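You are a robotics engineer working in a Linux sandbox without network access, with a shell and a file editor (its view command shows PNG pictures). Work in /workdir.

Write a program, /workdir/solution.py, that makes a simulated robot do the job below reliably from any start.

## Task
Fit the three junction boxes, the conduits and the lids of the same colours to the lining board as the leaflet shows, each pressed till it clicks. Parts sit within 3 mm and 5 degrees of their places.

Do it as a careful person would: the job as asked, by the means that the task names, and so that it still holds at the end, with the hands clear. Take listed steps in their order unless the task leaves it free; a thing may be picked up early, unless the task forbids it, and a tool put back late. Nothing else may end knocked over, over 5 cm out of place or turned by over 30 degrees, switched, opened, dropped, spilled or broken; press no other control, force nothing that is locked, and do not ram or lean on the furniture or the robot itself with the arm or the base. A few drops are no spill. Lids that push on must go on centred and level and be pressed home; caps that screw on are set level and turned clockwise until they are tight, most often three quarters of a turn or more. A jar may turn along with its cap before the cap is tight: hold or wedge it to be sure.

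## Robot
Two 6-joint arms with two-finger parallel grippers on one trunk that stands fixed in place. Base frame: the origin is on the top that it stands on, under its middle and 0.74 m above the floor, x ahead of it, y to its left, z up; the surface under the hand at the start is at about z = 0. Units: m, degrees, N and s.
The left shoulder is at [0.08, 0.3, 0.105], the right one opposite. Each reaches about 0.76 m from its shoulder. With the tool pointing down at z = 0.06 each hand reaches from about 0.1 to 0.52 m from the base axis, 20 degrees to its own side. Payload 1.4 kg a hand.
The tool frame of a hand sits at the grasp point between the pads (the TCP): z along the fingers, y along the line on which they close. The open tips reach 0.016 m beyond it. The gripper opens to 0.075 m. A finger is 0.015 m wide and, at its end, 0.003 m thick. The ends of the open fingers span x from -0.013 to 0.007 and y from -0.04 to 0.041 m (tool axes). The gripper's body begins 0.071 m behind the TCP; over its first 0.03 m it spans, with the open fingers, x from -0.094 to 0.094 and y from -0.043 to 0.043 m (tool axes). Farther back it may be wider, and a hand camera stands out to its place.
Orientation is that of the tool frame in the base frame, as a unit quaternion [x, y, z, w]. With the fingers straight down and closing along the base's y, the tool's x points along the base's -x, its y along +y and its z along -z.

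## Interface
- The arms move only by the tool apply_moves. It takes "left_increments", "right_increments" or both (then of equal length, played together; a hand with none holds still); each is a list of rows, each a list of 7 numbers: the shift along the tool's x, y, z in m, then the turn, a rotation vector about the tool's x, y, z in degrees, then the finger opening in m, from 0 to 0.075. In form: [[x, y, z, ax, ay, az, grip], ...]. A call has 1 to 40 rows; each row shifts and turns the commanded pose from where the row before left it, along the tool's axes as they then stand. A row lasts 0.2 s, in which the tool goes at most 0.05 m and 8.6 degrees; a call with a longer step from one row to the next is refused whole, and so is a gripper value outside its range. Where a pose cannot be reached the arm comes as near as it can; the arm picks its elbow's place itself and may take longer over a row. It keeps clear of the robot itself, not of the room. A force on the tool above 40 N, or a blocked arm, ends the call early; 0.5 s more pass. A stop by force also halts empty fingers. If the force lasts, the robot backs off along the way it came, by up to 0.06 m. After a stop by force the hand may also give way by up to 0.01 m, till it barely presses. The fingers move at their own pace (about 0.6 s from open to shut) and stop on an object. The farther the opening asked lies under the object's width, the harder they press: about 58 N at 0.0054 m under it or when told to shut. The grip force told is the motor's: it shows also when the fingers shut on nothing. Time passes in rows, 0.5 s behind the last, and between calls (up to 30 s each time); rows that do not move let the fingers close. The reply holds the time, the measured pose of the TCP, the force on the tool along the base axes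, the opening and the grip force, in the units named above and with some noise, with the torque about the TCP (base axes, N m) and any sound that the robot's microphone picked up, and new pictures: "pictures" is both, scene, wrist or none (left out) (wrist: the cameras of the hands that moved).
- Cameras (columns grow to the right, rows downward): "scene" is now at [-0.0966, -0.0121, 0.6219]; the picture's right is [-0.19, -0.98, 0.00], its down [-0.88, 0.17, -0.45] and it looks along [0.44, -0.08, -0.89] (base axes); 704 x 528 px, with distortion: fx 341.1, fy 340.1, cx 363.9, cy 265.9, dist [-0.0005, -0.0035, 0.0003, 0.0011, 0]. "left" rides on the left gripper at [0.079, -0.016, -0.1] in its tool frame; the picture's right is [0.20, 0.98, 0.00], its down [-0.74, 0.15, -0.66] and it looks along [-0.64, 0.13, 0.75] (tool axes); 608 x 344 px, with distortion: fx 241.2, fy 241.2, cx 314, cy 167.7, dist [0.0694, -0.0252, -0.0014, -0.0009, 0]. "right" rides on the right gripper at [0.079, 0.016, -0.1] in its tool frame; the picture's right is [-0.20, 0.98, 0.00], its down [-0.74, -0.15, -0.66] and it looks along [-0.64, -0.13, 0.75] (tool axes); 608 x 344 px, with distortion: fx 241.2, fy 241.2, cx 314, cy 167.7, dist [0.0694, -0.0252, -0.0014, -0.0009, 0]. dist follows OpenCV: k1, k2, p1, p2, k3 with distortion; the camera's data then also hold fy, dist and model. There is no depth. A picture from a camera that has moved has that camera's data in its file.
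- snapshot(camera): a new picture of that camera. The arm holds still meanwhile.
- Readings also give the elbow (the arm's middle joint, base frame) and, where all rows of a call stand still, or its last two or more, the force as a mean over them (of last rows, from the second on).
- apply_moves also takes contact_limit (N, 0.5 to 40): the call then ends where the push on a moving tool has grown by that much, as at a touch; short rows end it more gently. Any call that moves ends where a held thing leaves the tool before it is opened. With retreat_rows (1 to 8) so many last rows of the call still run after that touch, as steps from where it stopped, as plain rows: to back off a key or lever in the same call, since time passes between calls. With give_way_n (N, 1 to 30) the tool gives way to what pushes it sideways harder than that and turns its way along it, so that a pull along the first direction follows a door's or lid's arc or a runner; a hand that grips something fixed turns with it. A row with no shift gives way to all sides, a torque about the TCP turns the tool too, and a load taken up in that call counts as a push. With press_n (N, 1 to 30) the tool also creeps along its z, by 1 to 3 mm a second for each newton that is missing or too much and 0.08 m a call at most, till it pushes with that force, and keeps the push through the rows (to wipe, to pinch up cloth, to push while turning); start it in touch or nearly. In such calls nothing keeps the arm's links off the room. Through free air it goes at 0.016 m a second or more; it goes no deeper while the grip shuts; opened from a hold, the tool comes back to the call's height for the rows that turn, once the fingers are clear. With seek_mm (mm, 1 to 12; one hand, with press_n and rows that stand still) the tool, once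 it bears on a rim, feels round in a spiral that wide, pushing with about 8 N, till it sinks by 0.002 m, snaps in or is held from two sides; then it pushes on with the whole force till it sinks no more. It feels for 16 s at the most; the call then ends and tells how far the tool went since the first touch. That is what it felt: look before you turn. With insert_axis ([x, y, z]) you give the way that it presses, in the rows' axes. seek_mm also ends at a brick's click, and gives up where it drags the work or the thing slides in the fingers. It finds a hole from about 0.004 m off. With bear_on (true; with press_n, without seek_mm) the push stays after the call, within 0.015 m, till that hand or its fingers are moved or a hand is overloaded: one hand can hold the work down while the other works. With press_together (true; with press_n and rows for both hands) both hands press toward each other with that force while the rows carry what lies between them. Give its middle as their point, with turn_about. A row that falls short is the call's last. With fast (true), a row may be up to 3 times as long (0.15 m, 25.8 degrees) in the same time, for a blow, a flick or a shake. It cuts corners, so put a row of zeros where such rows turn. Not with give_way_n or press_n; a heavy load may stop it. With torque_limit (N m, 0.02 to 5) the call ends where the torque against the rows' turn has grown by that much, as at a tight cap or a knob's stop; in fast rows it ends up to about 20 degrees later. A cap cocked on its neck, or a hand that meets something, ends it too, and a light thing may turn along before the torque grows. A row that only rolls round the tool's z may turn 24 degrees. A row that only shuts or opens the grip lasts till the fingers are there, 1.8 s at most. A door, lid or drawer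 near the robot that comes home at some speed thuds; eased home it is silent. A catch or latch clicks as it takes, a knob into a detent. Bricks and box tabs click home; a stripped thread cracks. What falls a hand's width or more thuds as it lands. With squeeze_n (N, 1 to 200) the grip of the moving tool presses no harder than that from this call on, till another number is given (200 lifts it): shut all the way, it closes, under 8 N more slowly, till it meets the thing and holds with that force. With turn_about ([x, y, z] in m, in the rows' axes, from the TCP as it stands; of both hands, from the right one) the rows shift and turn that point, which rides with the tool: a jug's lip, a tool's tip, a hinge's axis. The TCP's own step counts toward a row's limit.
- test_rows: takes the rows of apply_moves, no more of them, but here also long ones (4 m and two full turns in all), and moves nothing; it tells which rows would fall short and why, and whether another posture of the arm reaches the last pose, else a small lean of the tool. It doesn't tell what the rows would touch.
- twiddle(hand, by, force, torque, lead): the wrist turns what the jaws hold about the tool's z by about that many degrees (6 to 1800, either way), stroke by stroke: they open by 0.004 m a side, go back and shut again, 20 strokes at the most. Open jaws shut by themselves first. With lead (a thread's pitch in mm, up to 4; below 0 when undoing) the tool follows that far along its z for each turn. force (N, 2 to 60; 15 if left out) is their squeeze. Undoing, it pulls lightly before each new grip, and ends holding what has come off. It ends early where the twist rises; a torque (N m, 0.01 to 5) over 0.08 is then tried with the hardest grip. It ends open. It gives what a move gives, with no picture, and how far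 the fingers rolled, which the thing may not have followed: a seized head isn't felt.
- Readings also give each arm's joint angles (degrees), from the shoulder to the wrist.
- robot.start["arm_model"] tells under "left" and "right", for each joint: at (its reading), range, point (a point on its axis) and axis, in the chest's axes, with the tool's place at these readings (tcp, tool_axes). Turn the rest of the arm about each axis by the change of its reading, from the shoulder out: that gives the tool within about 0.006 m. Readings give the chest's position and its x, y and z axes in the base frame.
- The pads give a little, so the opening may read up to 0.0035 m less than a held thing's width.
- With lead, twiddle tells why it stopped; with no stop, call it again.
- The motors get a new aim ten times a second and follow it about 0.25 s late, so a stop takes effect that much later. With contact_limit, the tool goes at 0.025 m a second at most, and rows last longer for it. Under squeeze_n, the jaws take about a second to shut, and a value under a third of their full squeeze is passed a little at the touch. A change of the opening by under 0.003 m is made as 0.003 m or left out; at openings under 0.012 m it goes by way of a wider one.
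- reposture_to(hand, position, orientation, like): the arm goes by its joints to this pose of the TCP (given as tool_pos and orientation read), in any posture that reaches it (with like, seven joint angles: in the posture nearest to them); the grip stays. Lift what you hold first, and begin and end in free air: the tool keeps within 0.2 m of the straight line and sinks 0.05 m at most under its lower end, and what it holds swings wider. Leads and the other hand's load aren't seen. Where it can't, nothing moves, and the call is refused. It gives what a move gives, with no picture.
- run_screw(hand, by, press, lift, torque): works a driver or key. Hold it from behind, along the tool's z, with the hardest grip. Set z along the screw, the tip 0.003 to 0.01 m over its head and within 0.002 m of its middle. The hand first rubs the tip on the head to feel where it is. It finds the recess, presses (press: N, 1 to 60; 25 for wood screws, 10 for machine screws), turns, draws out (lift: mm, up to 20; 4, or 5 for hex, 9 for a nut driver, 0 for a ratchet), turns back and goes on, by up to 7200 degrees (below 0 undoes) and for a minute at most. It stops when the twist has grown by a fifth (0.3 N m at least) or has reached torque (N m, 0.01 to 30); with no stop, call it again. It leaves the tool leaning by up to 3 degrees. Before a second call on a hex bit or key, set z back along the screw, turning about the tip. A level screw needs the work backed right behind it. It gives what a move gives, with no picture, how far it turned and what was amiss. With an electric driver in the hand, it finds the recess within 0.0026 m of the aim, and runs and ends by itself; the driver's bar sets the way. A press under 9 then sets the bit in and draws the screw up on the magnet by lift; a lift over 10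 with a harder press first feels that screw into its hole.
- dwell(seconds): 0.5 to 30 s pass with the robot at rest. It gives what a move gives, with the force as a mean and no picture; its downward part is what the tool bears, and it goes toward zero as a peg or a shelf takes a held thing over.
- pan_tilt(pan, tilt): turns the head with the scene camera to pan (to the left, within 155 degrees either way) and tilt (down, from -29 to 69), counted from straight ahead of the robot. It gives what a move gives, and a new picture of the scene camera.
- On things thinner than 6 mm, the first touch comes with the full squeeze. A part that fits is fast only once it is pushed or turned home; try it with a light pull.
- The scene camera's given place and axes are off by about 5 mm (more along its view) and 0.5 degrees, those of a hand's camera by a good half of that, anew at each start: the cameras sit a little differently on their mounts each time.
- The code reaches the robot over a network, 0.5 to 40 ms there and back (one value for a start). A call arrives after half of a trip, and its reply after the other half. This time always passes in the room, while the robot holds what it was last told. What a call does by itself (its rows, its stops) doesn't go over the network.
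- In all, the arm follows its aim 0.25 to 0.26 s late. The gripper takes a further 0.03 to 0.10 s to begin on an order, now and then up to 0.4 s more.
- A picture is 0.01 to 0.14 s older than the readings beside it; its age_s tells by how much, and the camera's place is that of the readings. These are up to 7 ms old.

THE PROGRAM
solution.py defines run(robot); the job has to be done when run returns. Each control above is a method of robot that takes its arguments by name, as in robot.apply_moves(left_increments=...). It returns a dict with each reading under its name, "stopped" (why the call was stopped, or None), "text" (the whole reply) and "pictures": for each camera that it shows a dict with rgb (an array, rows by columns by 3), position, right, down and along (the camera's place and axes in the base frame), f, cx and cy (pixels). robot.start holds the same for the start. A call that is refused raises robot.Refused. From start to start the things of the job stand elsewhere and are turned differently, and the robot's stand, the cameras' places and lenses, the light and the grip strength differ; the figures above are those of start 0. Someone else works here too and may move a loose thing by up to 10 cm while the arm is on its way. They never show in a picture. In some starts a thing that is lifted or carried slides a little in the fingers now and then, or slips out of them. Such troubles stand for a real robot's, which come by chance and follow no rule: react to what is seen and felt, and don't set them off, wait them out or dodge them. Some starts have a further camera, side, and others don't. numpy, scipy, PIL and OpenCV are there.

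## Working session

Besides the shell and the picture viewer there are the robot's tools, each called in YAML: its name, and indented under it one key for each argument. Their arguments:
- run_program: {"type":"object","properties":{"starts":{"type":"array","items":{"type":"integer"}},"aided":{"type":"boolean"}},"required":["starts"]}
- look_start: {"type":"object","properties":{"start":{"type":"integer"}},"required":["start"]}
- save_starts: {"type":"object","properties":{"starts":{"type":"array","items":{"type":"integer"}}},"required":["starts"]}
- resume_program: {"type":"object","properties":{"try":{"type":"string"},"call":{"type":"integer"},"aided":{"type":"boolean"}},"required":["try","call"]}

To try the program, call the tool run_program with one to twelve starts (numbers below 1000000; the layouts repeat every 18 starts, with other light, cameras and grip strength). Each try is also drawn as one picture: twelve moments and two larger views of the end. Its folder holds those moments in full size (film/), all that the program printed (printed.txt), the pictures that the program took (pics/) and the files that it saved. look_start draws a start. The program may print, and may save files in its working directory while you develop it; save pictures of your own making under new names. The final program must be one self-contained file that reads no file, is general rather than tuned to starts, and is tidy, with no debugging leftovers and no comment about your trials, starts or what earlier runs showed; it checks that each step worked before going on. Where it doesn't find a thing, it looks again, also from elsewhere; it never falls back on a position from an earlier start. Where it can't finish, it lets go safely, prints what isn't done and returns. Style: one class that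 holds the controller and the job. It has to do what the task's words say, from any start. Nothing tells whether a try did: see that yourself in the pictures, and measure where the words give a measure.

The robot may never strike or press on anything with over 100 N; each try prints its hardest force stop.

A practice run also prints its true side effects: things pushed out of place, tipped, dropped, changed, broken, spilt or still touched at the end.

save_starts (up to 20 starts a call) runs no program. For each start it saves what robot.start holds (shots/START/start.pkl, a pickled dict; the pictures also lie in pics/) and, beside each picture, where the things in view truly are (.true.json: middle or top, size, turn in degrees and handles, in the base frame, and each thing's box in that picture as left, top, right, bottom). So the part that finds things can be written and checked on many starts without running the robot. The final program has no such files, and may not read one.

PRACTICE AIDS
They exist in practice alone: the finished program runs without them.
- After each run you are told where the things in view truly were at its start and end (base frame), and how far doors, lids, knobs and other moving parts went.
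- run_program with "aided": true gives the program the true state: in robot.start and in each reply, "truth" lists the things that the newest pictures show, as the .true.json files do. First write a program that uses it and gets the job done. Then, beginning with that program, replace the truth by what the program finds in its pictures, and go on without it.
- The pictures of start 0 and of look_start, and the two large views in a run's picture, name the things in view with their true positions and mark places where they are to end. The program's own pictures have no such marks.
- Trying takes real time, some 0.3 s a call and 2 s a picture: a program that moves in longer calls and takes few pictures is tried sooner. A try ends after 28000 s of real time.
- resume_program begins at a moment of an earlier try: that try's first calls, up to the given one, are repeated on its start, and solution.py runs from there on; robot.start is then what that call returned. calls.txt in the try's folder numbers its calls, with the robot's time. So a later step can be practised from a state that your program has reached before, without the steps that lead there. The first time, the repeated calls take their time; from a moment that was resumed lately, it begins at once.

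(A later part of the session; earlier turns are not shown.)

```bash
cd /workdir; ls; ls src dev; wc -l src/*.py; cat mk; cat dev/r3.py; cat dev/z_dev.py
```

```text
__pycache__
dev
mk
pics
runs
shots
solution.py
src
start0
view
dev:
ba.py
base.py
boards.pkl
bp.pkl
bp2.pkl
e1.py
e2.py
e3.py
e4.py
e5.py
e6.py
kin0.py
lib.py
log.txt
mod.py
mont.py
ov.py
r1.py
r2.py
r3.py
reg.py
rv.py
sub.py
sumlog.sh
t1.py
t10.py
t11.py
t12.py
t13.py
t14.py
t15.py
t16.py
t17.py
t18.py
t19.py
t2.py
t20.py
t21.py
t22.py
t23.py
t24.py
t25.py
t26.py
t27.py
t28.py
t29.py
t3.py
t30.py
t31.py
t32.py
t33.py
t34.py
t35.py
t36.py
t37.py
t38.py
t39.py
t4.py
t40.py
t41.py
t42.py
t43.py
t44.py
t45.py
t46.py
t47.py
t48.py
t49.py
t5.py
t6.py
t7.py
t8.py
t9.py
vis.py
z_dev.py

src:
a_geometry.py
b_models.py
c_vision.py
d_head.py
e_survey.py
f_motion.py
g_plan.py
h_handle.py
  143 src/a_geometry.py
  201 src/b_models.py
  250 src/c_vision.py
  166 src/d_head.py
  168 src/e_survey.py
  168 src/f_motion.py
   65 src/g_plan.py
  202 src/h_handle.py
 1363 total
#!/bin/bash
cd /workdir; cat src/[a-y]_*.py dev/z_dev.py dev/$1.py > solution.py; python3 -m py_compile solution.py
def run(robot):
    F=Dev(Spy(robot))
    try: F.work()
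    finally: F.save()

# ---- dev logging
import pickle,time
np.set_printoptions(precision=2,suppress=True,linewidth=200)
_log=open('log.txt','w');T0=time.time()
def log(*a): print(*a,file=_log,flush=True)
def xyz(T): return np.r_[T[:3,3]*1000,Rotation.from_matrix(T[:3,:3]).as_euler('xyz',degrees=True)].round(1)
class Spy:
    def __init__(s,r): s.r=r;s.start=r.start;s.n=0;s.shot=None;s.F=[];s.np=0
    def __getattr__(s,k):
        def f(**kw):
            s.n+=1;r=getattr(s.r,k)(**kw)
            if k=='snapshot': s.shot=r['pictures'][kw['camera']];s.truth=r.get('truth');s.np+=1
            else:
                ex={a:b for a,b in r.items() if a not in s.start and a!='truth' and 'joints allow' not in a and 'mean' not in a and 'stop' not in a}
                if kw.get('left_increments') or kw.get('right_increments'): s.last=[r[h+'_force'] for h in SIDE if h+'_increments' in kw][0];s.F.append(s.last)
                if ex or r['stopped']: log('   #%d'%s.n,k,{a:b for a,b in kw.items() if 'incr' not in a and a!='pictures'},'STOP' if r['stopped'] else '',r['stopped'] or '',ex)
            return r
        return f
class Dev(Fitter):
    shots=[]
    def take_picture(s,camera):
        p=super().take_picture(camera);p.id=len(s.shots)
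        s.shots.append(dict(shot={k:v for k,v in s.robot.shot.items() if k!='rgb'},jpg=cv2.imencode('.png',s.robot.shot['rgb'])[1],camera=camera,call=s.robot.n,truth=s.robot.truth,state=s.state(),notes=[]))
        return p
    def state(s):
        import copy
        return copy.deepcopy(dict(things={t.name:{k:v for k,v in vars(t).items() if k in('pose','doubt','holder','grasp','taken','fitted')} for t in [s.board,s.rack,s.leaflet]+s.parts},
            me={k:getattr(s,k) for k in('error','doubt','last_place','mount','fingers','calibrated','parked','opening','aim')},reply={k:v for k,v in s.reply.items() if k not in('pictures','truth')}))
    def sight(s,p,t,*a,**k):
        before=t.pose;c=p.pose;LAST.clear();r=super().sight(p,t,*a,**k)
        f=max(LAST,key=lambda f:f.fit) if LAST else None
        log('  pic%d #%d sight'%(p.id,s.robot.n),t.name,r,'fit',' '.join('%.2f'%x.fit for x in LAST),f and f.count,'moved',xyz(inv(before)@t.pose),'cam',xyz(inv(c)@p.pose))
        s.shots[p.id]['notes'].append((t.name,f and f.pose,r));return r
    def sight_load(s,p,t):
        g=t.taken;LAST.clear();r=super().sight_load(p,t)
        f=max(LAST,key=lambda f:f.fit+0.1*(f is LAST[0]));log('  pic%d load'%p.id,r,'fit',' '.join('%.2f'%x.fit for x in LAST),f.count,'in tool',xyz(inv(t.grasp)@g));s.shots[p.id]['notes'].append((t.name,f.pose,r));return r
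    def sight_fingers(s,p):
        LAST.clear();r=super().sight_fingers(p);f=max(LAST,key=lambda f:f.fit);log('  pic%d fingers fit %.2f'%(p.id,f.fit),f.count,xyz(s.mount[p.camera]@s.fingers[p.camera]));s.shots[p.id]['notes'].append(('fingers',f.pose,r));return r
    def settle(s,h,T,*a,**k):
        n=s.robot.n;super().settle(h,T,*a,**k);log('  settle',s.robot.n-n,'err',xyz(shift(*(s.tool_pose(h)-T)[:3,3]))[:3],'%.2f'%apart(s.tool_pose(h),T)[1])
    def glide(s,h,*a,**k):
        T=a[-1];r=super().glide(h,*a,**k);log('  #%d glide'%s.robot.n,r,'err',xyz(shift(*(s.tool_pose(h)-T)[:3,3]))[:3],'%.2f'%apart(s.tool_pose(h),T)[1],'F',s.reply[h+'_force']);return r
    def off(s,p,T=None):
        T=s.held_pose(p) if T is None else T
        return xyz(inv(s.seat(p))@T@inv(min(p.alike,key=lambda A:apart(s.seat(p)@A,T)[1])))
    def bear_down(s,p,poses,force,shake):
        r=super().bear_down(p,poses,force,shake)
        log('  #%d bear'%s.robot.n,force,r,'CLICK'*s.clicked,s.off(p),'F',s.reply[p.holder+'_force']);return r
    def reach(s,h,T):
        r=super().reach(h,T);log('  #%d reach'%s.robot.n,r,'err',xyz(shift(*(s.tool_pose(h)-T)[:3,3]))[:3],'F',s.reply[h+'_force']);return r
    def note(s,p,e): log('SETBACK #%d'%s.robot.n,p.name,e);print('SETBACK #%d'%s.robot.n,p.name,e)
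    def vantage(s,h,p,T):
        q=super().vantage(h,p,T);log('  vantage',(q-s.joints_for(h,T)).round(0));return q
    def set_fingers(s,h,o):
        super().set_fingers(h,o);log('  #%d fingers'%s.robot.n,round(o,4),s.reply[h+'_finger_gap'],s.reply[h+'_grip_force'])
    def plan(s,p):
        t=time.time();c=super().plan(p);q=s.joints_for(c.hand,p.pose@c.turn@c.grasp)
        log(' plan',p.name,c.hand,'final' if c.final else 'stage %s'%xyz(c.target),'cost %.1f'%c.cost,'q',q.round(0),'->',s.joints_for(c.hand,c.target@c.grasp).round(0),'%.1fs'%(time.time()-t));return c
    def check(s,h,p,T):
        super().check(h,p,T);log(' CHECK',p.name,'t',s.reply['t'],'real %.0f'%(time.time()-T0))
    def save(s): pickle.dump(s.shots,open('shots.pkl','wb'))
LAST=[];_track=track
def track(*a,**k):
    r=_track(*a,**k);LAST.append(r);return r
def restore(F,path,pic):
    st=pickle.load(open('/workdir/runs/'+path+'/shots.pkl','rb'))[pic]['state']
    for t in [F.board,F.rack,F.leaflet]+F.parts: vars(t).update(st['things'][t.name])
    vars(F).update(st['me'])
def resumed(robot,run,pic):
    st=pickle.load(open('/workdir/shots/13/start.pkl','rb'))
    S=Spy(robot);S.start=st;F=Dev(S);restore(F,run,pic);F.reply=dict(F.reply,**{k:v for k,v in pickle.load(open('/workdir/runs/'+run+'/shots.pkl','rb'))[pic]['state']['reply'].items()});return F
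```

```bash
cd /workdir; cat src/a_*.py src/b_*.py
```

```text
"""Fit the junction boxes, conduits and lids to the lining board.

Lengths are in metres and angles in degrees, except in the shape models, which are in
millimetres. Poses are 4x4 matrices; most helpers also take stacks of them.
"""
import re
from functools import lru_cache, partial
from itertools import product
from types import SimpleNamespace

import cv2
import numpy as np
from scipy.spatial import ConvexHull
from scipy.spatial.transform import Rotation

# ---------------------------------------------------------------- poses

inv = np.linalg.inv
norm = partial(np.linalg.norm, axis=-1)


def shift(x=0.0, y=0.0, z=0.0):
    offset = np.stack(np.broadcast_arrays(x, y, z), -1)
    pose = np.zeros(offset.shape[:-1] + (4, 4)) + np.eye(4)
    pose[..., :3, 3] = offset
    return pose


def turn(axis, degrees):
    angle, i, j = np.radians(degrees), (axis + 1) % 3, (axis + 2) % 3
    pose = np.zeros(np.shape(angle) + (4, 4)) + np.eye(4)
    pose[..., i, i] = pose[..., j, j] = np.cos(angle)
    pose[..., j, i], pose[..., i, j] = np.sin(angle), -np.sin(angle)
    return pose


rx, ry, rz = (partial(turn, axis) for axis in range(3))


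def twist(step):
    """The pose of a shift followed by a rotation vector (radians)."""
    step = np.asarray(step, float)
    pose = shift(step[..., 0], step[..., 1], step[..., 2])
    pose[..., :3, :3] = Rotation.from_rotvec(step[..., 3:]).as_matrix()
    return pose


def between(a, b):
    """The twist, in the axes of a, that leads from pose a to pose b."""
    step = inv(a) @ b
    return np.concatenate([step[..., :3, 3], Rotation.from_matrix(step[..., :3, :3]).as_rotvec()], -1)


def apart(a, b):
    """Distance and angle between two poses."""
    step = between(a, b)
    return norm(step[..., :3]), np.degrees(norm(step[..., 3:]))


def move(pose, points):
    return points @ pose[..., :3, :3].swapaxes(-1, -2) + pose[..., None, :3, 3]


def spread(millimetres, degrees):
    """Covariance of a twist with these standard deviations."""
    return np.diag(np.r_[np.ones(3) * millimetres / 1000, np.radians(np.ones(3) * degrees)] ** 2)


def carried(doubt, frame):
    """A twist covariance given in `frame` (a pose in some body), as it shows at the body's origin."""
    slopes = between(np.eye(4), frame @ twist(1e-5 * np.eye(6)) @ inv(frame)).T / 1e-5
    return slopes @ doubt @ slopes.T


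def ramp(value, low, high):
    return np.clip((value - low) / (high - low), 0, 1)


# ---------------------------------------------------------------- arms
# Joints: azimuth, shoulder, elbow, wrist pitch, wrist side tilt, roll.

SIDE = {'left': 1.0, 'right': -1.0}
DOWN = np.diag([-1.0, 1.0, -1.0, 1.0])
UPPER_ARM, FOREARM, WRIST, HAND = 0.264, (0.245, 0.0, 0.06), 0.074, (-0.044, 0.0, -0.1663)
LOWEST = np.array([-140.0, -80, 28, -82, -80, -112])
HIGHEST = np.array([140.0, 110, 168, 83, 80, 112])


def links(hand, joints):
    """Frames of the shoulder, elbow, both wrist joints and the tool."""
    q = np.moveaxis(np.asarray(joints, float), -1, 0)
    shoulder = shift(0.06, 0.3 * SIDE[hand], 0.105) @ rz(q[0]) @ shift(0.02) @ ry(q[1])
    elbow = shoulder @ shift(z=UPPER_ARM) @ ry(q[2] - 90)
    pitch = elbow @ shift(*FOREARM) @ ry(q[3] - 90)
    side = pitch @ shift(z=-WRIST) @ rx(q[4])
    return shoulder, elbow, pitch, side, side @ rz(q[5]) @ shift(*HAND) @ DOWN


def forward(hand, joints):
    return links(hand, joints)[-1]


def inverse(hand, tool):
    """Elbow-up joint angles of a tool pose; NaN where it is out of reach."""
    x, y, z = np.moveaxis((tool @ shift(*HAND))[..., :3, 3] - (0.06, 0.3 * SIDE[hand], 0.105), -1, 0)
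    azimuth = np.degrees(np.arctan2(y, x))
    along = (rz(-azimuth) @ tool)[..., :3, 2]
    side, lean = np.degrees(np.arcsin(np.clip(along[..., 1], -1, 1))), np.arctan2(along[..., 0], -along[..., 2])
    out, up = np.hypot(x, y) - WRIST * np.sin(lean) - 0.02, z + WRIST * np.cos(lean)
    span = np.hypot(out, up)
    cosine = (UPPER_ARM ** 2 + span ** 2 - norm(FOREARM) ** 2) / (2 * UPPER_ARM * span)
    shoulder = np.arctan2(out, up) - np.arccos(np.where(abs(cosine) < 0.995, cosine, np.nan))
    forearm = np.arctan2(out - UPPER_ARM * np.sin(shoulder), up - UPPER_ARM * np.cos(shoulder))
    forearm = np.degrees(forearm + np.arctan2(FOREARM[2], FOREARM[0]))
    shoulder, lean = np.degrees(shoulder), np.degrees(lean)
    rest = rx(-side) @ ry(lean) @ rz(-azimuth) @ tool @ DOWN
    roll = np.degrees(np.arctan2(rest[..., 1, 0], rest[..., 0, 0]))
    return np.stack([azimuth, shoulder, forearm - shoulder, 180 - lean - forearm, side, roll], -1)


def arm_spheres(hand, joints):
    """Centres of spheres that cover the forearm and the wrist."""
    _, elbow, pitch, side, _ = (frame[..., :3, 3] for frame in links(hand, joints))
    return np.stack([side, *np.linspace(pitch, elbow, 6)], -2)


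def off_upper_arm(hand, joints, points):
    """Distances of points from the upper arm's middle line."""
    local = move(inv(links(hand, joints)[0]), points)
    local[..., 2] -= np.clip(local[..., 2], 0, UPPER_ARM)
    return norm(local)


def raised(joints, degrees):
    """The same posture with the whole arm swung up at the shoulder."""
    return joints - np.multiply.outer(degrees, (0, 1, 0, 0, 0, 0))


def slack(joints):
    """Degrees left to the nearest joint limit."""
    return np.nan_to_num(np.minimum(joints - LOWEST, HIGHEST - joints), nan=-99).min(-1)


# ---------------------------------------------------------------- shapes
# A model is a union of convex solids, each given by its corners and its material.

ORANGE, BLUE, GREEN, WOOD, DARK, PALE, METAL, BACKGROUND = range(8)
COLOURS = {ORANGE: 'orange', BLUE: 'blue', GREEN: 'green'}
TABLE = ((-0.05, 0.74), (-0.9, 0.92))
BOARD_TOP = 0.040
HOLES = {ORANGE: (-70, 130), BLUE: (-70, -130), GREEN: (70, -130)}
NOTCHES = {ORANGE: (270,), BLUE: (0, 90), GREEN: (90, 180)}
CLIPS = ((-70, 75, 0), (-70, -75, 0), (70, -75, 0), (70, 173.5, 0), (-33, -130, 90), (33, -130, 90))
# Length, middle and heading of each conduit on the board.
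CONDUITS = {'short': (104, 0, -130, 0), 'medium': (224, -70, 0, 90), 'long': (292, 70, 34, 90)}
# Sections of a finger: z, front x, back x, thickness.
FINGER = np.array([(15, 6, -4.6, 2.7), (3, 6.4, -15, 3.8), (-22, 8.8, -32, 8), (-44, 9.2, -53, 17), (-60, 8.3, -86, 28)])


def block(x0, x1, y0, y1, z0, z1):
    return np.array([(x, y, z) for x in (x0, x1) for y in (y0, y1) for z in (z0, z1)], float)


def square(half, z0, z1):
    return block(-half, half, -half, half, z0, z1)


def cylinder(radius, z0, z1):
    angles = np.arange(24) * np.pi / 12
    return np.array([(radius * np.cos(a), radius * np.sin(a), z) for a in angles for z in (z0, z1)])


def build(solids, spacing=2.5):
    """Face planes for ray casting, points along the edges, and bounding boxes."""
    planes, counts, edges = [], [], []
    for corners, _ in solids:
        hull = ConvexHull(corners)
        faces = hull.equations
        distinct = faces[np.unique(faces.round(4) + 0.0, axis=0, return_index=True)[1]]
        planes.append(distinct * (1, 1, 1, 0.001))
        counts.append(len(distinct))
        for i, triangle in enumerate(hull.simplices):
            for corner, j in enumerate(hull.neighbors[i]):
                if j > i and faces[i, :3] @ faces[j, :3] < 0.9999:
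                    a, b = corners[np.delete(triangle, corner)]
                    count = max(1, round(norm(b - a) / spacing))
                    edges += [((a + (b - a) * (k + 0.5) / count) / 1000, (b - a) / norm(b - a), faces[i, :3], faces[j, :3])
                              for k in range(count)]
    points, tangents, left, right = np.array(edges).swapaxes(0, 1)
    return SimpleNamespace(
        planes=np.vstack(planes), first=np.cumsum(counts) - counts, owner=np.repeat(np.arange(len(solids)), counts),
        materials=np.array([material for _, material in solids]), points=points, tangents=tangents, left=left, right=right,
        corners=np.vstack([corners for corners, _ in solids]) / 1000,
        bounds=np.array([(corners.min(0), corners.max(0)) for corners, _ in solids]) / 1000)


def board_model():
    """Origin: middle of the top face."""
    half, solids = 24.2, []
    for x, holes in ((-70, (-130, 130)), (70, (-130,))):
        cuts = [-200] + [y + side * half for y in holes for side in (-1, 1)] + [200]
        solids += [(block(x - half, x + half, y0, y1, -15, 0), WOOD) for y0, y1 in zip(cuts[::2], cuts[1::2])]
    solids += [(block(x0, x1, -200, 200, -15, 0), WOOD) for x0, x1 in ((-115, -70 - half), (half - 70, 70 - half), (70 + half, 115))]
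    solids += [(block(-115, 115, y - 20, y + 20, -40, -15), WOOD) for y in (-180, 0, 180)]
    for colour, (x, y) in HOLES.items():
        solids.append((block(x - 20, x + 20, np.sign(y) * 167, np.sign(y) * 179, 0, 0.3), colour))
    cheek = np.array([(x, y, z) for x, z in ((10.5, 0), (14.5, 0), (14.5, 34), (12.6, 34), (10.5, 29)) for y in (-7, 7)])
    for x, y, heading in CLIPS:
        place = shift(x, y) @ rz(heading)
        solids += [(move(place, corners), METAL) for corners in (block(-10.5, 10.5, -7, 7, 0, 12.5), cheek, cheek * (-1, 1, 1))]
    solids.append((block(55.5, 84.5, 180.5, 185.6, 0, 34), METAL))
    solids += [(block(x - 12, x + 12, 200 * side, 222 * side, -40, -37), METAL) for x in (-70, 70) for side in (-1, 1)]
    return build(solids)


def rack_model():
    solids = [block(-40, 40, -88, 88, 0, 3)]
    for x in (-34, 34):
        solids.append(block(x - 6, x + 6, -88, 88, 0, 12))
        solids += [block(x - 6, x + 6, y - 2.5, y + 2.5, 12, 23) for slot in (-56, 4, 66) for y in (slot - 13, slot + 13)]
    return build([(corners, WOOD) for corners in solids])


def leaflet_model():
    """The sheet leans back; it is cut into strips so that its bounding boxes hug it."""
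    steps = np.linspace(0, 1, 13)
    strips = [np.array([(x, y, 265 * t) for t in pair for x in (142 * t - 92, 96) for y in (-211, 211)]) for pair in zip(steps, steps[1:])]
    return build([(corners, PALE) for corners in strips], 8)


def box_model(colour):
    """Origin: where the body rests on the board. Each notch has a stop for its conduit behind it."""
    solids = [np.vstack([square(23.4, -9.5, 0), square(21, -12, 0)]), square(28, 0, 3)]
    cheek = np.array([(x, y, z) for x in (24.6, 28) for y, z in ((11, 0), (28, 0), (28, 41), (12.8, 41), (11, 37.6))])
    stop = np.vstack([block(14.4, 17.4, -4, 4, 0, 27), block(14.4, 15.4, -4, 4, 0, 31)])
    notched = [cheek, cheek * (1, -1, 1), block(24.6, 28, -11, 11, 0, 11.5), stop]
    for heading in (0, 90, 180, 270):
        wall = notched if heading in NOTCHES[colour] else [block(24.6, 28, -28, 28, 0, 41)]
        solids += [move(rz(heading), corners) for corners in wall]
    return build([(corners, colour) for corners in solids])


def lid_model(colour):
    """Origin: where the plate rests on the box."""
    return build([(corners, colour) for corners in (square(23.8, -5, 0), square(28, 0, 3), cylinder(7.8, 3, 23))])


def conduit_model(length):
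    """Origin: the middle, with x along the axis."""
    return build([(move(ry(90), cylinder(10, -length / 2, length / 2)), PALE)])


def stand_model():
    """The arms' feet and shoulders and the camera mast, in the base frame."""
    solids = [np.vstack([square(25, 0, 1), square(25, 449, 450) - (175, 0, 0)]), square(45, 0, 35)]
    for y in (-300, 300):
        solids += [block(15, 105, y - 45, y + 45, 0, 170), block(22, 98, y - 102, y + 102, 0, 8)]
    return build([(corners, DARK) for corners in solids], 50)


def finger_sections(gap):
    return np.array([[(front, 0, z), (front, thick, z), (0.7 * back + 0.3 * front, 0.8 * thick, z), (back, 0, z)]
                     for z, front, back, thick in FINGER]) + (0, gap / 2, 0)


@lru_cache(maxsize=None)
def finger_model(gap):
    rings = finger_sections(gap)
    return build([(np.vstack(pair) * (1, side, 1), DARK) for pair in zip(rings, rings[1:]) for side in (-1, 1)])


PALM = build([(block(-96, 7, -70, 70, -130, -60), DARK)], 50)
LINKS = [build([(corners, DARK)], 50) for corners in (
    square(42, -40, 300), block(-40, 270, -38, 38, -35, 95), square(42, -110, 35), square(42, -110, 0), block(-96, 100, -70, 70, -130, 15))]


def hand_spheres(hand, gap):
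    """Centres and radii of spheres that cover a hand, in the tool's frame."""
    rings = finger_sections(1000 * gap)
    rings = np.vstack([np.linspace(a, b, 3, endpoint=False) for a, b in zip(rings, rings[1:])] + [rings[-1:]])
    finger = np.concatenate([rings, (rings[:, 1:3] + rings[:, 2:]) / 2], 1).reshape(-1, 3)
    spheres = [(*point, 0) for point in np.vstack([finger, finger * (1, -1, 1)])]
    spheres += [(x, y, -84, 22) for x in (-76, -44, -12) for y in (-24, 0, 24)] + [(-44, 0, z, 33) for z in (-115, -145, -175)]
    spheres += [(79, -16 * SIDE[hand], -106, 20), (48, -10 * SIDE[hand], -108, 16), (18, 0, -108, 16)]
    return np.array(spheres) / 1000


def fold_room(hand, joints):
    """How far the hand stays from the zone round its upper arm that the robot refuses to enter."""
    spheres = hand_spheres(hand, 0)
    spheres = spheres[spheres[:, 3] > 0]
    return (off_upper_arm(hand, joints, move(forward(hand, joints), spheres[:, :3])) - spheres[:, 3]).min(-1) - 0.07


def clearance(things, points, radii, most=0.03, table=True):
    """The least distance from each set of spheres to the table and to the things' bounding boxes."""
    radii = np.broadcast_to(radii, points.shape[:-1]).ravel()
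    gaps = np.minimum(points[..., 2].ravel() - radii, most) if table else np.full(len(radii), most)
    for thing in things:
        local, (low, high) = move(inv(thing.pose), points.reshape(-1, 3)), thing.model.bounds.swapaxes(0, 1)
        near = np.flatnonzero(np.maximum(low.min(0) - local, local - high.max(0)).max(1) < gaps + radii)
        for a, b in zip(low, high):
            out = np.maximum(a - local[near], local[near] - b)
            gaps[near] = np.minimum(gaps[near], norm(np.maximum(out, 0)) + np.minimum(out.max(1), 0) - radii[near])
    return gaps.reshape(points.shape[:-1]).min(-1)


def grasp_poses(floor, headings, tilts, places=(0,)):
    """Tool poses in a part's frame with the pads over `places` along x and the lowest fingertip corner at `floor`."""
    poses = []
    for turned in (rz(heading) @ ry(-tilt) @ DOWN for heading in headings for tilt in tilts):
        lowest = move(turned, finger_sections(0)[:, ::3].reshape(-1, 3))[:, 2].min()
        x, y, _ = move(turned, np.array([-1.5, 0, 10]))[0]
        poses += [shift((place - x) / 1000, -y / 1000, (floor - lowest) / 1000) @ turned for place in places]
    return np.array(poses)


def make_parts():
    """The parts in the leaflet's order.

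    rest: height of the origin over the table; hover: lift that clears the fingers of it; gate: offset from its seat at which it is
    lined up, clear of all clips; catch: height at which it may get caught; sway: how far to feel about there; alike: turns that
    leave it the same; guesses: poses that it is easily mistaken for; spin: how far it may turn between the pads.
    """
    tilts, quarters, parts = np.arange(-24, 49, 8), rz([0, 90, 180, 270]), []
    for colour, (x, y) in HOLES.items():
        parts.append(dict(name=COLOURS[colour] + ' box', kind='box', material=colour, model=box_model(colour), width=0.056, length=0,
                          seat=shift(x / 1000, y / 1000), rest=0.012, hover=0.052, gate=(0.002 * np.sign(x), 0, 0.042), catch=0.012,
                          sway=(0.007, 0.007), alike=quarters[:1], guesses=quarters, spin=0,
                          grasps=grasp_poses(5, (0, 90, 180, 270), tilts)))
    for name, (length, x, y, heading) in CONDUITS.items():
        parts.append(dict(name=name + ' conduit', kind='conduit', material=PALE, model=conduit_model(length), width=0.020,
                          length=length / 1000, seat=shift(x / 1000, y / 1000, 0.0235) @ rz(heading), rest=0.010, hover=0.040,
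                          gate=(0, 0, 0.036), catch=0.0175, sway=(0.007 + length / 60000, 0.003),
                          alike=(rz([[0], [180]]) @ rx(np.arange(-30, 31, 10))).reshape(-1, 4, 4), guesses=quarters[:1], spin=0,
                          grasps=grasp_poses(-7, (0,), tilts[1:-1], np.arange(-7, 8) * length / 20)))
    for colour, (x, y) in HOLES.items():
        parts.append(dict(name=COLOURS[colour] + ' lid', kind='lid', material=colour, model=lid_model(colour), width=0.0156, length=0,
                          seat=shift(x / 1000, y / 1000, 0.041), rest=0.005, hover=0.040, gate=(0, 0, 0.014), catch=0.005,
                          sway=(0.005, 0.005), alike=quarters, guesses=quarters[:1], spin=3,
                          grasps=grasp_poses(6, range(0, 90, 15), tilts)))
    return [SimpleNamespace(pose=None, doubt=None, holder=None, grasp=None, taken=None, fitted=False, **part) for part in parts]
```

```bash
cd /workdir; cat src/c_*.py src/d_*.py
```

```text
# ---------------------------------------------------------------- pictures
# A scene is a list of (model, pose in the camera's frame); the thing sought comes first.


def prepare(shot, camera):
    """A picture with its lens data and, for each material, how much each pixel looks like it."""
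    rgb = shot['rgb'].astype(np.float32)
    level = np.log(cv2.GaussianBlur(rgb, (0, 0), 0.8) + 6)
    level[..., 0] += 0.08 * ramp(rgb[..., 0], 244, 254) * (rgb[..., 1] < 200)
    red, blue, light = level[..., 0] - level[..., 1], level[..., 2] - level[..., 1], level.mean(2)
    exposed = (light > 3.5) & (light < 5.5)
    for radius in (0.25, 0.15, 0.08, 0.06):
        grey = exposed & (np.hypot(red, blue) < radius)
        if grey.any():
            red, blue = red - np.median(red[grey]), blue - np.median(blue[grey])
    looks = np.zeros((8,) + light.shape, np.float32)
    looks[ORANGE] = np.maximum(ramp(red, 0.32, 0.45), ramp(red + 0.6 * blue, 0.09, 0.17) * ramp(red, 0.12, 0.22))
    looks[ORANGE] *= ramp(-blue - 0.25 * red, 0, 0.06)
    looks[BLUE] = ramp(blue - red, 0.2, 0.45) * ramp(blue, 0.08, 0.2)
    looks[GREEN] = ramp(-red, 0.12, 0.35) * ramp(-blue, 0.05, 0.2)
    looks[WOOD] = ramp(red - blue, 0.08, 0.25) * ramp(red, -0.1, 0) * ramp(-blue - 0.25 * red, -0.06, 0) * (1 - looks[ORANGE])
    looks[DARK] = 1.6 * ramp(-light, -5.1, -3.5)
    axes, _, back = np.linalg.svd(np.array([shot['right'], shot['down'], shot['along']]).T)
    given = shift(*shot['position'])
    given[:3, :3] = axes @ back
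    lens = np.array([[shot['f'], 0, shot['cx']], [0, shot.get('fy', shot['f']), shot['cy']], [0, 0, 1.0]])
    return SimpleNamespace(camera=camera, given=given, lens=lens, distortion=np.array(shot.get('dist', [0.0] * 5), float),
                           size=np.array(light.shape[::-1]), looks=looks, light=light,
                           sharp=np.log(cv2.GaussianBlur(rgb, (0, 0), 0.6) + 20))


def project(picture, points):
    k1, k2, p1, p2, k3 = picture.distortion.tolist()
    depth = np.maximum(points[..., 2], 1e-3)
    x, y = points[..., 0] / depth, points[..., 1] / depth
    r = np.minimum(x * x + y * y, 3.0)
    gain = 1 + r * (k1 + r * (k2 + r * k3))
    x, y = x * gain + 2 * p1 * x * y + p2 * (r + 2 * x * x), y * gain + p1 * (r + 2 * y * y) + 2 * p2 * x * y
    return np.stack([x, y], -1) * picture.lens.diagonal()[:2] + picture.lens[:2, 2]


def rays(picture, pixels):
    pixels = np.asarray(pixels, float).reshape(-1, 1, 2)
    flat = cv2.undistortPoints(pixels, picture.lens, picture.distortion).reshape(-1, 2)
    return np.c_[flat, np.ones(len(flat))]


def inside(picture, pixels, border=0):
    return ((pixels > border) & (pixels < picture.size - 1 - border)).all(-1)


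def sample(image, pixels):
    return cv2.remap(image, pixels.astype(np.float32), None, cv2.INTER_LINEAR, borderMode=cv2.BORDER_REPLICATE)


def disc(width):
    return cv2.getStructuringElement(cv2.MORPH_ELLIPSE, (width, width))


def ridges(light, cell):
    """How much each cell of a plan view looks like a light strip no wider than a conduit."""
    return ramp(cv2.morphologyEx(light, cv2.MORPH_TOPHAT, disc(2 * round(0.015 / cell) + 1)), 0.03, 0.15)


def plan_view(pictures, height, cell, area=TABLE):
    """A grid over the table at this height, and a function that resamples one image a picture on it."""
    grid = np.stack(np.meshgrid(np.arange(*area[0], cell), np.arange(*area[1], cell), height, indexing='ij'), -1)[:, :, 0]
    pixels = [project(picture, move(inv(picture.pose), grid)) for picture in pictures]
    off_centre = np.array([abs(2 * at / picture.size - 1).max(-1) for picture, at in zip(pictures, pixels)])

    def resample(images):
        layers = np.array([sample(image.astype(np.float32), at) for image, at in zip(images, pixels)])
        return np.take_along_axis(layers, off_centre.argmin(0)[None], 0)[0] * (off_centre.min(0) < 0.99)

    return grid, resample


def best_overlay(views, grid, patches, headings):
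    """Score and pose at which weighted rectangles (view, weight, x0, x1, y0, y1) cover the most of plan views."""
    cell, best = 1000 * (grid[1, 0, 0] - grid[0, 0, 0]), (-np.inf, None)
    radius = int(np.hypot(*abs(np.array(patches)[:, 2:].reshape(-1, 2, 2)).max((0, 2))) / cell) + 1
    offsets = np.c_[np.mgrid[-radius:radius + 1, -radius:radius + 1].reshape(2, -1).T * cell, np.zeros((2 * radius + 1) ** 2)]
    for heading in headings:
        x, y, _ = move(rz(-heading), offsets).T.reshape(3, 2 * radius + 1, -1)
        kernels = np.zeros((len(views),) + x.shape, np.float32)
        for view, weight, x0, x1, y0, y1 in patches:
            kernels[view] += weight * ramp(np.minimum(x - x0, x1 - x), -cell / 2, cell / 2) * ramp(np.minimum(y - y0, y1 - y), -cell / 2, cell / 2)
        score = sum(cv2.filter2D(view, -1, kernel, borderType=cv2.BORDER_CONSTANT) for view, kernel in zip(views, kernels))
        score /= np.maximum(kernels, 0).sum()
        if score.max() > best[0]:
            best = score.max(), shift(*grid.reshape(-1, 3)[score.argmax()]) @ rz(heading)
    return best


def cast(scene, directions):
    """Depth, material, surface normal and scene index of what each ray meets first."""
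    count = len(directions)
    depth, material = np.full(count, 9.0), np.full(count, BACKGROUND)
    normal, which = np.zeros((count, 3)), np.full(count, -1)
    units = directions / norm(directions)[:, None]
    for index, (model, pose) in enumerate(scene):
        middle = move(pose, model.corners.mean(0))[0]
        near = np.flatnonzero(norm(np.cross(units, middle)) < norm(move(pose, model.corners) - middle).max())
        normals = model.planes[:, :3] @ pose[:3, :3].T
        slope = (directions[near] @ normals.T + 1e-12).astype(np.float32)
        reach = (normals @ pose[:3, 3] - model.planes[:, 3]).astype(np.float32) / slope
        entries = np.where(slope < 0, reach, np.float32(-9))
        enter = np.maximum.reduceat(entries, model.first, axis=1)
        leave = np.minimum.reduceat(np.where(slope > 0, reach, np.float32(9)), model.first, axis=1)
        enter[(enter >= leave) | (enter < 0.005)] = 9
        hit = enter.min(1) < depth[near]
        solid, near = enter[hit].argmin(1), near[hit]
        face = np.where(model.owner == solid[:, None], entries[hit], -9).argmax(1)
        depth[near], material[near], normal[near], which[near] = enter[hit].min(1), model.materials[solid], normals[face], index
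    return depth, material, normal, which


def render(picture, scene, cell=4):
    """Coarse images of the depth, the material and the scene index that the picture should show."""
    grid = np.mgrid[0:picture.size[0]:cell, 0:picture.size[1]:cell].T
    depth, material, _, which = cast(scene, rays(picture, grid + (cell - 1) / 2))
    return [cv2.resize(image.reshape(grid.shape[:2]).astype(np.float32), tuple(picture.size), interpolation=cv2.INTER_NEAREST)
            for image in (depth, material, which)]


def visible_edges(picture, scene, most=1500):
    """Points on the first model's edges that should show, with the materials on both sides of them."""
    model, pose = scene[0]
    points, eye = move(pose, model.points), inv(pose)[:3, 3] - model.points
    left, right = (eye * model.left).sum(1) > 0, (eye * model.right).sum(1) > 0
    rounded = (model.left * model.right).sum(1) > 0.9
    pixels = project(picture, points)
    shown = np.flatnonzero(np.where(rounded, left != right, left | right) & inside(picture, pixels, 3)
                           & (norm(points[:, :2]) < 1.7 * points[:, 2]))
    if len(shown) < 10:
        return None
    shown = shown[np.linspace(0, len(shown) - 1, min(most, len(shown))).astype(int)]
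    points, pixels = points[shown], pixels[shown]
    along = project(picture, points + 1e-4 * model.tangents[shown] @ pose[:3, :3].T) - pixels
    along /= norm(along)[:, None] + 1e-12
    across = along @ [[0, 1], [-1, 0]]
    probes = pixels + np.array([-1.6, -0.05, 0.05, 1.6])[:, None, None] * across
    depth, material, normal, which = (a.reshape(4, -1, *a.shape[1:]) for a in cast(scene, rays(picture, probes)))
    nearest = depth[1:3].min(0) - points[:, 2]
    keep = (nearest > -0.0015) & (nearest < 0.002) & (which[1:3] == 0).any(0)
    keep &= (material[1] != material[2]) | ((normal[1] * normal[2]).sum(1) < 0.8) | (abs(depth[1] - depth[2]) > 0.004)
    keep &= (material[0] == material[1]) & (material[2] == material[3]) & (material[1:3] != DARK).any(0)
    if keep.sum() < 10:
        return None
    return SimpleNamespace(points=model.points[shown[keep]], pixels=pixels[keep], along=along[keep], across=across[keep],
                           behind=material[0, keep], ahead=material[3, keep])


def match_edges(picture, edges, reach):
    """For each edge point, how far across it the picture's best edge lies, and how good that is."""
    steps = np.arange(-reach - 2, reach + 2.01, 0.5)
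    pixels = edges.pixels[:, None] + steps[:, None] * edges.across[:, None]
    profile = sum(sample(picture.sharp, pixels + k * edges.along[:, None]) for k in (-1.5, 0, 1.5)) / 3
    slope = norm(profile[:, 5:-3] - profile[:, 3:-5])
    looks, rows = np.array([sample(image, pixels) for image in picture.looks]), np.arange(len(pixels))
    behind, ahead = looks[edges.behind, rows], looks[edges.ahead, rows]
    change = (behind - ahead)[:, :-8] - (behind - ahead)[:, 8:]
    crease = np.where(edges.behind[:, None] <= WOOD, 0.5 * np.minimum(behind[:, :-8], behind[:, 8:]), 0.5)
    unmarked = (edges.behind == edges.ahead) | (np.minimum(edges.behind, edges.ahead) > DARK)
    quality = np.where(unmarked[:, None], crease, ramp(change, 0, 0.67)) * slope / (slope + 0.08) * ramp(slope, 0.015, 0.04)
    quality *= np.exp(-0.5 * (steps[4:-4] / reach) ** 2)
    quality = quality[:, 1:-1] * (slope[:, 1:-1] >= slope[:, :-2]) * (slope[:, 1:-1] > slope[:, 2:])
    best = quality.argmax(1)
    before, at, after = (slope[rows, best + k] for k in range(3))
    refinement = 0.25 * np.clip((before - after) / np.minimum(before - 2 * at + after, -1e-6), -1, 1)
    return steps[best + 5] + refinement, quality[rows, best]


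def contrast(picture, material, pixels, outward, width):
    """How well each pixel lies on the outline of a material; pale things show only as a step in brightness."""
    image, width = (picture.light, width / 3) if material == PALE else (picture.looks[material], width)
    image, reach = cv2.GaussianBlur(image, (0, 0), 0.6 * width), 0.7 * width * outward
    step = sample(image, pixels - reach) - sample(image, pixels + reach)
    return np.maximum(step, -0.5 * step) / (abs(step) + 0.12) if material == PALE else step


def align(picture, scene, doubt, count=1500):
    """Coarse pose of the first model: a random search for where its outline meets changes of material."""
    (model, prior), rng = scene[0], np.random.default_rng(0)
    steps = rng.multivariate_normal(np.zeros(6), doubt, 3 * count)
    best, weights = np.zeros(6), inv(doubt)
    uncovered = (render(picture, scene[1:])[1] != DARK).astype(np.float32)
    for number, width in enumerate((10, 7, 5, 3)):
        edges = visible_edges(picture, [(model, prior @ twist(best))] + scene[1:] * (number > 0))
        if edges is None:
            break
        material = np.minimum(edges.behind, edges.ahead)
        odds = ((edges.behind != edges.ahead) | (material == PALE)) * np.array([3, 3, 3, 1, 0, 1, 0, 0])[material]
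        if np.count_nonzero(odds) < 10:
            break
        chosen = rng.choice(len(odds), min(np.count_nonzero(odds), 250), replace=False, p=odds / odds.sum())
        outward = edges.across[chosen] * np.where(edges.behind == material, 1, -1)[chosen, None]
        steps[0] = best
        pixels = project(picture, move(prior @ twist(steps), edges.points[chosen]).astype(np.float32))
        support = np.zeros(pixels.shape[:2])
        for kind in set(material[chosen]):
            mine = material[chosen] == kind
            support[:, mine] = contrast(picture, kind, pixels[:, mine], outward[mine], width)
        score = (support * inside(picture, pixels) * sample(uncovered, pixels)).mean(1) - 0.002 * (steps @ weights * steps).sum(1)
        elite = steps[np.argsort(-score)[:count // 30]]
        best = elite[0]
        steps = rng.choice(elite, count) + rng.multivariate_normal(np.zeros(6), 0.3 * np.cov(elite.T) + 0.002 * doubt, count)
    return prior @ twist(best)


def track(picture, scene, doubt, start=None, reaches=(6, 4, 2.5, 2)):
    """Fine pose of the first model by a robust fit of its edges, with its covariance and the share that fits."""
    (model, prior), weights = scene[0], inv(doubt)
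    pose = prior if start is None else start
    for reach in reaches:
        edges = visible_edges(picture, [(model, pose)] + scene[1:])
        if edges is None:
            return SimpleNamespace(pose=prior, doubt=doubt, fit=0.0, count=0)
        offset, quality = match_edges(picture, edges, reach)
        goal = edges.pixels + offset[:, None] * edges.across
        for scale in (reach / 2, reach / 3.5, max(reach / 6, 0.5)):
            nudged = pose @ twist(np.r_[np.zeros((1, 6)), 1e-5 * np.eye(6)])
            misses = ((goal - project(picture, move(nudged, edges.points))) * edges.across).sum(-1)
            miss, slopes = misses[0], (misses[0] - misses[1:]) / 1e-5
            weighted = 0.45 * slopes * quality / (1 + (miss / scale) ** 2) ** 2
            information = weighted @ slopes.T + weights
            pose = pose @ twist(np.linalg.solve(information, weighted @ miss - weights @ between(prior, pose)))
    fit = np.mean((abs(miss) < 1) & (quality > 0.1))
    return SimpleNamespace(pose=pose, doubt=inv(information), fit=fit, count=len(miss))


def overhang(picture, scene):
    """How far the first model, a tube, must slide for its nearest end in view to meet the first break in its even skin."""
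    model, pose = scene[0]
    (half, radius, _), eye = model.corners.max(0), inv(pose)[:3, 3]
    slides = np.arange(-min(0.06, 0.8 * half), 0.04, 0.0005)
    facing = np.arctan2(eye[2], eye[1]) + np.radians(np.linspace(-50, 50, 9))
    for side in np.sign(eye[0]) * np.array([1, -1]):
        skin = move(pose, shift(side * (half + slides[:, None]), radius * np.cos(facing), radius * np.sin(facing))[..., :3, 3])
        pixels = project(picture, skin)
        cover = cast(scene[1:], (skin / skin[..., 2:]).reshape(-1, 3))[0].reshape(skin.shape[:2])
        shown = (inside(picture, pixels, 2) & (cover > skin[..., 2] - 0.004)).mean(1) > 0.7
        colours = sample(picture.sharp, pixels)
        change = np.median(norm(colours[4:] - colours[:-4]), axis=1) * shown[4:] * shown[:-4]
        if change.max() > 0.12:
            first = np.argmax(change > max(0.1, 0.3 * change.max()))
            return side * slides[2 + first + change[first:first + 8].argmax()]
    return None


# ---------------------------------------------------------------- the job

WIDEST = 0.075
TUCKED = (-15, 85, 70, 0, 0)
PARKED, REARED = (136, 38, 50, 75, 0, 0), (126, -24, 70, 50, 0, 0)
FRICTION = np.array([0.2, 0.65, -0.7, 0.7, 0.5, 0.45])
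STIFFNESS = np.array([80, 80, 80, 10, 10, 10])  # N m per radian
# The errors of a camera's place: joint offsets, then twists of the base, of the hand, and one that changes with posture.
ARM_ERROR = np.r_[0, 0.8, 0.4, 0, 0, 0, 0, 0, -0.002, 0, np.radians(-0.9), 0, np.zeros(12)]
ARM_DOUBT = np.diag(np.r_[np.square([1.5, 1.5, 1.5, 3.5, 2.5, 3.5]), spread((12, 6, 2.5), (0.3, 0.4, 0.1)).diagonal(),
                          spread(2, 1.5).diagonal(), spread(2, 0.4).diagonal()])
DOUBTS = {'left': ARM_DOUBT, 'right': ARM_DOUBT,
          'scene': np.diag(np.r_[np.zeros(12), spread((4, 4, 7), 0.5).diagonal(), spread(1, 0.25).diagonal()])}
ON_TABLE = spread((8, 8, 0.3), (0.1, 0.1, 8))
IN_FINGERS = spread((2, 0.4, 2), (0.3, 1.5, 0.3))
FIXED = spread(0.01, 0.001)


class Setback(Exception):
    """A step did not work as planned."""


class Fitter:
    """Finds the parts, carries them to the board, presses them home and checks them."""

    def __init__(self, robot):
        self.robot, self.reply = robot, robot.start
        self.aim = {hand: self.reading(hand) for hand in SIDE}
        self.opening = dict.fromkeys(SIDE, WIDEST)
        self.mount = {hand: inv(self.aim[hand]) @ prepare(robot.start['pictures'][hand], hand).given for hand in SIDE}
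        self.fingers = {hand: inv(self.mount[hand]) for hand in SIDE}
        self.error = {camera: ARM_ERROR * (camera in SIDE) for camera in DOUBTS}
        self.doubt = dict(DOUBTS)
        self.last_place = dict.fromkeys(self.error, np.eye(4))
        self.calibrated, self.parked, self.clicked = set(), set(), False
        self.board, self.rack, self.leaflet, self.stand = (
            SimpleNamespace(name=name, model=model(), pose=None, doubt=ON_TABLE, holder=None)
            for name, model in (('board', board_model), ('rack', rack_model), ('leaflet', leaflet_model), ('stand', stand_model)))
        self.stand.pose = np.eye(4)
        self.parts = make_parts()

    # ------------------------------------------------------------ where things are

    def reading(self, hand):
        turned = Rotation.from_quat(self.reply[hand + '_orientation']).as_rotvec()
        return twist(np.r_[self.reply[hand + '_tool_pos'], turned])

    def joints(self, hand):
        return inverse(hand, self.reading(hand))

    def camera_pose(self, camera, given, error):
        """Where a camera that is read to be at `given` truly is, with these errors."""
        offset = twist(error[..., 12:18] + error[..., 18:])
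        if camera not in SIDE:
            return given @ offset
        joints = inverse(camera, given @ inv(self.mount[camera])) + error[..., :6]
        return twist(error[..., 6:12]) @ forward(camera, joints) @ offset @ inv(self.fingers[camera])

    def tool_offset(self, hand):
        return twist(self.error[hand][12:18] + self.error[hand][18:])

    def tool_pose(self, hand, joints=None):
        """The true pose of the tool at these joint readings."""
        joints, error = self.joints(hand) if joints is None else joints, self.error[hand]
        return twist(error[6:12]) @ forward(hand, joints + error[:6]) @ self.tool_offset(hand)

    def joints_for(self, hand, tool):
        """The joint readings at which the tool truly has this pose."""
        error = self.error[hand]
        return inverse(hand, inv(twist(error[6:12])) @ tool @ inv(self.tool_offset(hand))) - error[:6]

    def standing(self, without=None):
        """Everything whose place is known and that no hand holds."""
        return [thing for thing in (self.board, self.rack, self.leaflet, self.stand, *self.parts)
                if thing.pose is not None and thing.holder is None and thing is not without]

    def arms(self, pictures):
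        """The links of the arms that did not take these pictures."""
        return [SimpleNamespace(model=model, pose=pose) for hand in SIDE if hand != pictures[0].camera
                for model, pose in zip(LINKS, links(hand, self.joints(hand)))]

    def load(self, hand):
        return next((part for part in self.parts if part.holder == hand), None)

    # ------------------------------------------------------------ looking

    def take_picture(self, camera):
        picture = prepare(self.robot.snapshot(camera=camera)['pictures'][camera], camera)
        distance, angle = apart(self.last_place[camera], picture.given)
        kept = np.r_[np.ones(18), np.full(6, 0.98 * np.exp(-distance / 0.25 - angle / 60))]
        self.error[camera], self.doubt[camera] = self.error[camera] * kept, self.doubt[camera] * np.outer(kept, kept)
        self.doubt[camera][18:, 18:] += (1 - kept[-1] ** 2) * DOUBTS[camera][18:, 18:]
        self.last_place[camera] = picture.given
        picture.pose = self.camera_pose(camera, picture.given, self.error[camera])
        return picture

    def scene(self, picture, without=None):
        """The models that may hide something in this picture."""
        scene, hand = [(thing.model, inv(picture.pose) @ thing.pose) for thing in self.standing(without)], picture.camera
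        if hand in SIDE:
            tool, part = self.fingers[hand], self.load(hand)
            scene += [(finger_model(round(1000 * self.reply[hand + '_finger_gap'])), tool), (PALM, tool)]
            if part is not None and part is not without:
                scene.append((part.model, tool @ inv(part.grasp)))
        return scene

    def sight(self, picture, thing, guesses=np.eye(4)[None], least=0.4, by_end=False):
        """Fit a standing thing's model to a picture, and correct both its pose and the camera's by what is seen."""
        camera = picture.camera
        error, doubt = self.error[camera], self.doubt[camera]
        expected = inv(self.camera_pose(camera, picture.given, error + np.r_[np.zeros((1, 24)), 1e-5 * np.eye(24)])) @ thing.pose
        slopes = between(expected[0], expected[1:]).T / 1e-5
        total, others = slopes @ doubt @ slopes.T + thing.doubt, self.scene(picture, thing)
        rough = align(picture, [(thing.model, expected[0])] + others, total + spread(4, 0.5))
        fits = [track(picture, [(thing.model, expected[0] @ guess)] + others, carried(total, inv(guess)), rough @ guess)
                for guess in guesses]
        best = int(np.argmax([found.fit for found in fits]))
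        found, guess = fits[best], guesses[best]
        if found.fit < least or found.count < 40:
            return False
        if by_end:
            slide = overhang(picture, [(thing.model, found.pose)] + others)
            if slide is None:
                return False
            found.pose = found.pose @ shift(slide)
            guess = shift((inv(expected[0]) @ found.pose)[0, 3])
        gain, pose = doubt @ slopes.T @ inv(total), thing.pose
        for _ in range(3):
            miss = between(inv(self.camera_pose(camera, picture.given, error)) @ pose, found.pose @ inv(guess))
            error, pose = error + gain @ miss, pose @ twist(thing.doubt @ inv(total) @ miss)
        self.error[camera], self.doubt[camera] = error, doubt - gain @ (total - carried(found.doubt, guess)) @ gain.T
        thing.pose, picture.pose = pose @ guess, self.camera_pose(camera, picture.given, error)
        return True

    def sight_fingers(self, picture):
        """Measure where the fingers are in their camera's view; the camera is least sure along that view."""
        hand = picture.camera
        model, nominal = finger_model(round(1000 * self.reply[hand + '_finger_gap'])), inv(self.mount[hand])
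        scene, doubt = [(model, nominal), (PALM, nominal)], carried(spread((2.5, 2.5, 6), 0.3), self.mount[hand])
        found = max((track(picture, scene, doubt, shift(z=depth) @ nominal, (10, 6, 4, 2.5, 2))
                     for depth in (-0.008, 0, 0.008)), key=lambda found: found.fit)
        if found.fit > 0.55:
            self.fingers[hand] = found.pose
        return found.fit > 0.55

    def sight_load(self, picture, part):
        """Correct how a part sits in the hand: the pads centre and square it, but it can slide and swivel between them."""
        tool, others = self.fingers[picture.camera], self.scene(picture, part)
        slips = (np.eye(4), ry(-7), ry(7), shift(z=0.006), shift(0.005), shift(-0.005), shift(z=0.012), ry(-15), ry(15))
        taken, grasp = part.taken, part.grasp
        for _ in range(3):
            doubt, fits = carried(IN_FINGERS, taken) + spread(0, (0, 0, part.spin)), []
            for slip in slips:
                scene = [(part.model, tool @ slip @ inv(taken))] + others
                fits.append(track(picture, scene, doubt * (4 if fits else 1), tool @ slip @ inv(grasp), (10, 6, 4, 2.5, 2)))
                if fits[0].fit > 0.65:
                    break
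            found = max(fits, key=lambda found: found.fit + 0.1 * (found is fits[0]))
            grasp = inv(found.pose) @ tool
            if found is fits[0]:
                break
            taken = taken @ twist(between(taken, grasp) * (1, 0, 1, 0, 1, 0))
        if found.fit > 0.45:
            part.taken, part.grasp = taken, grasp
        return found.fit > 0.45
```

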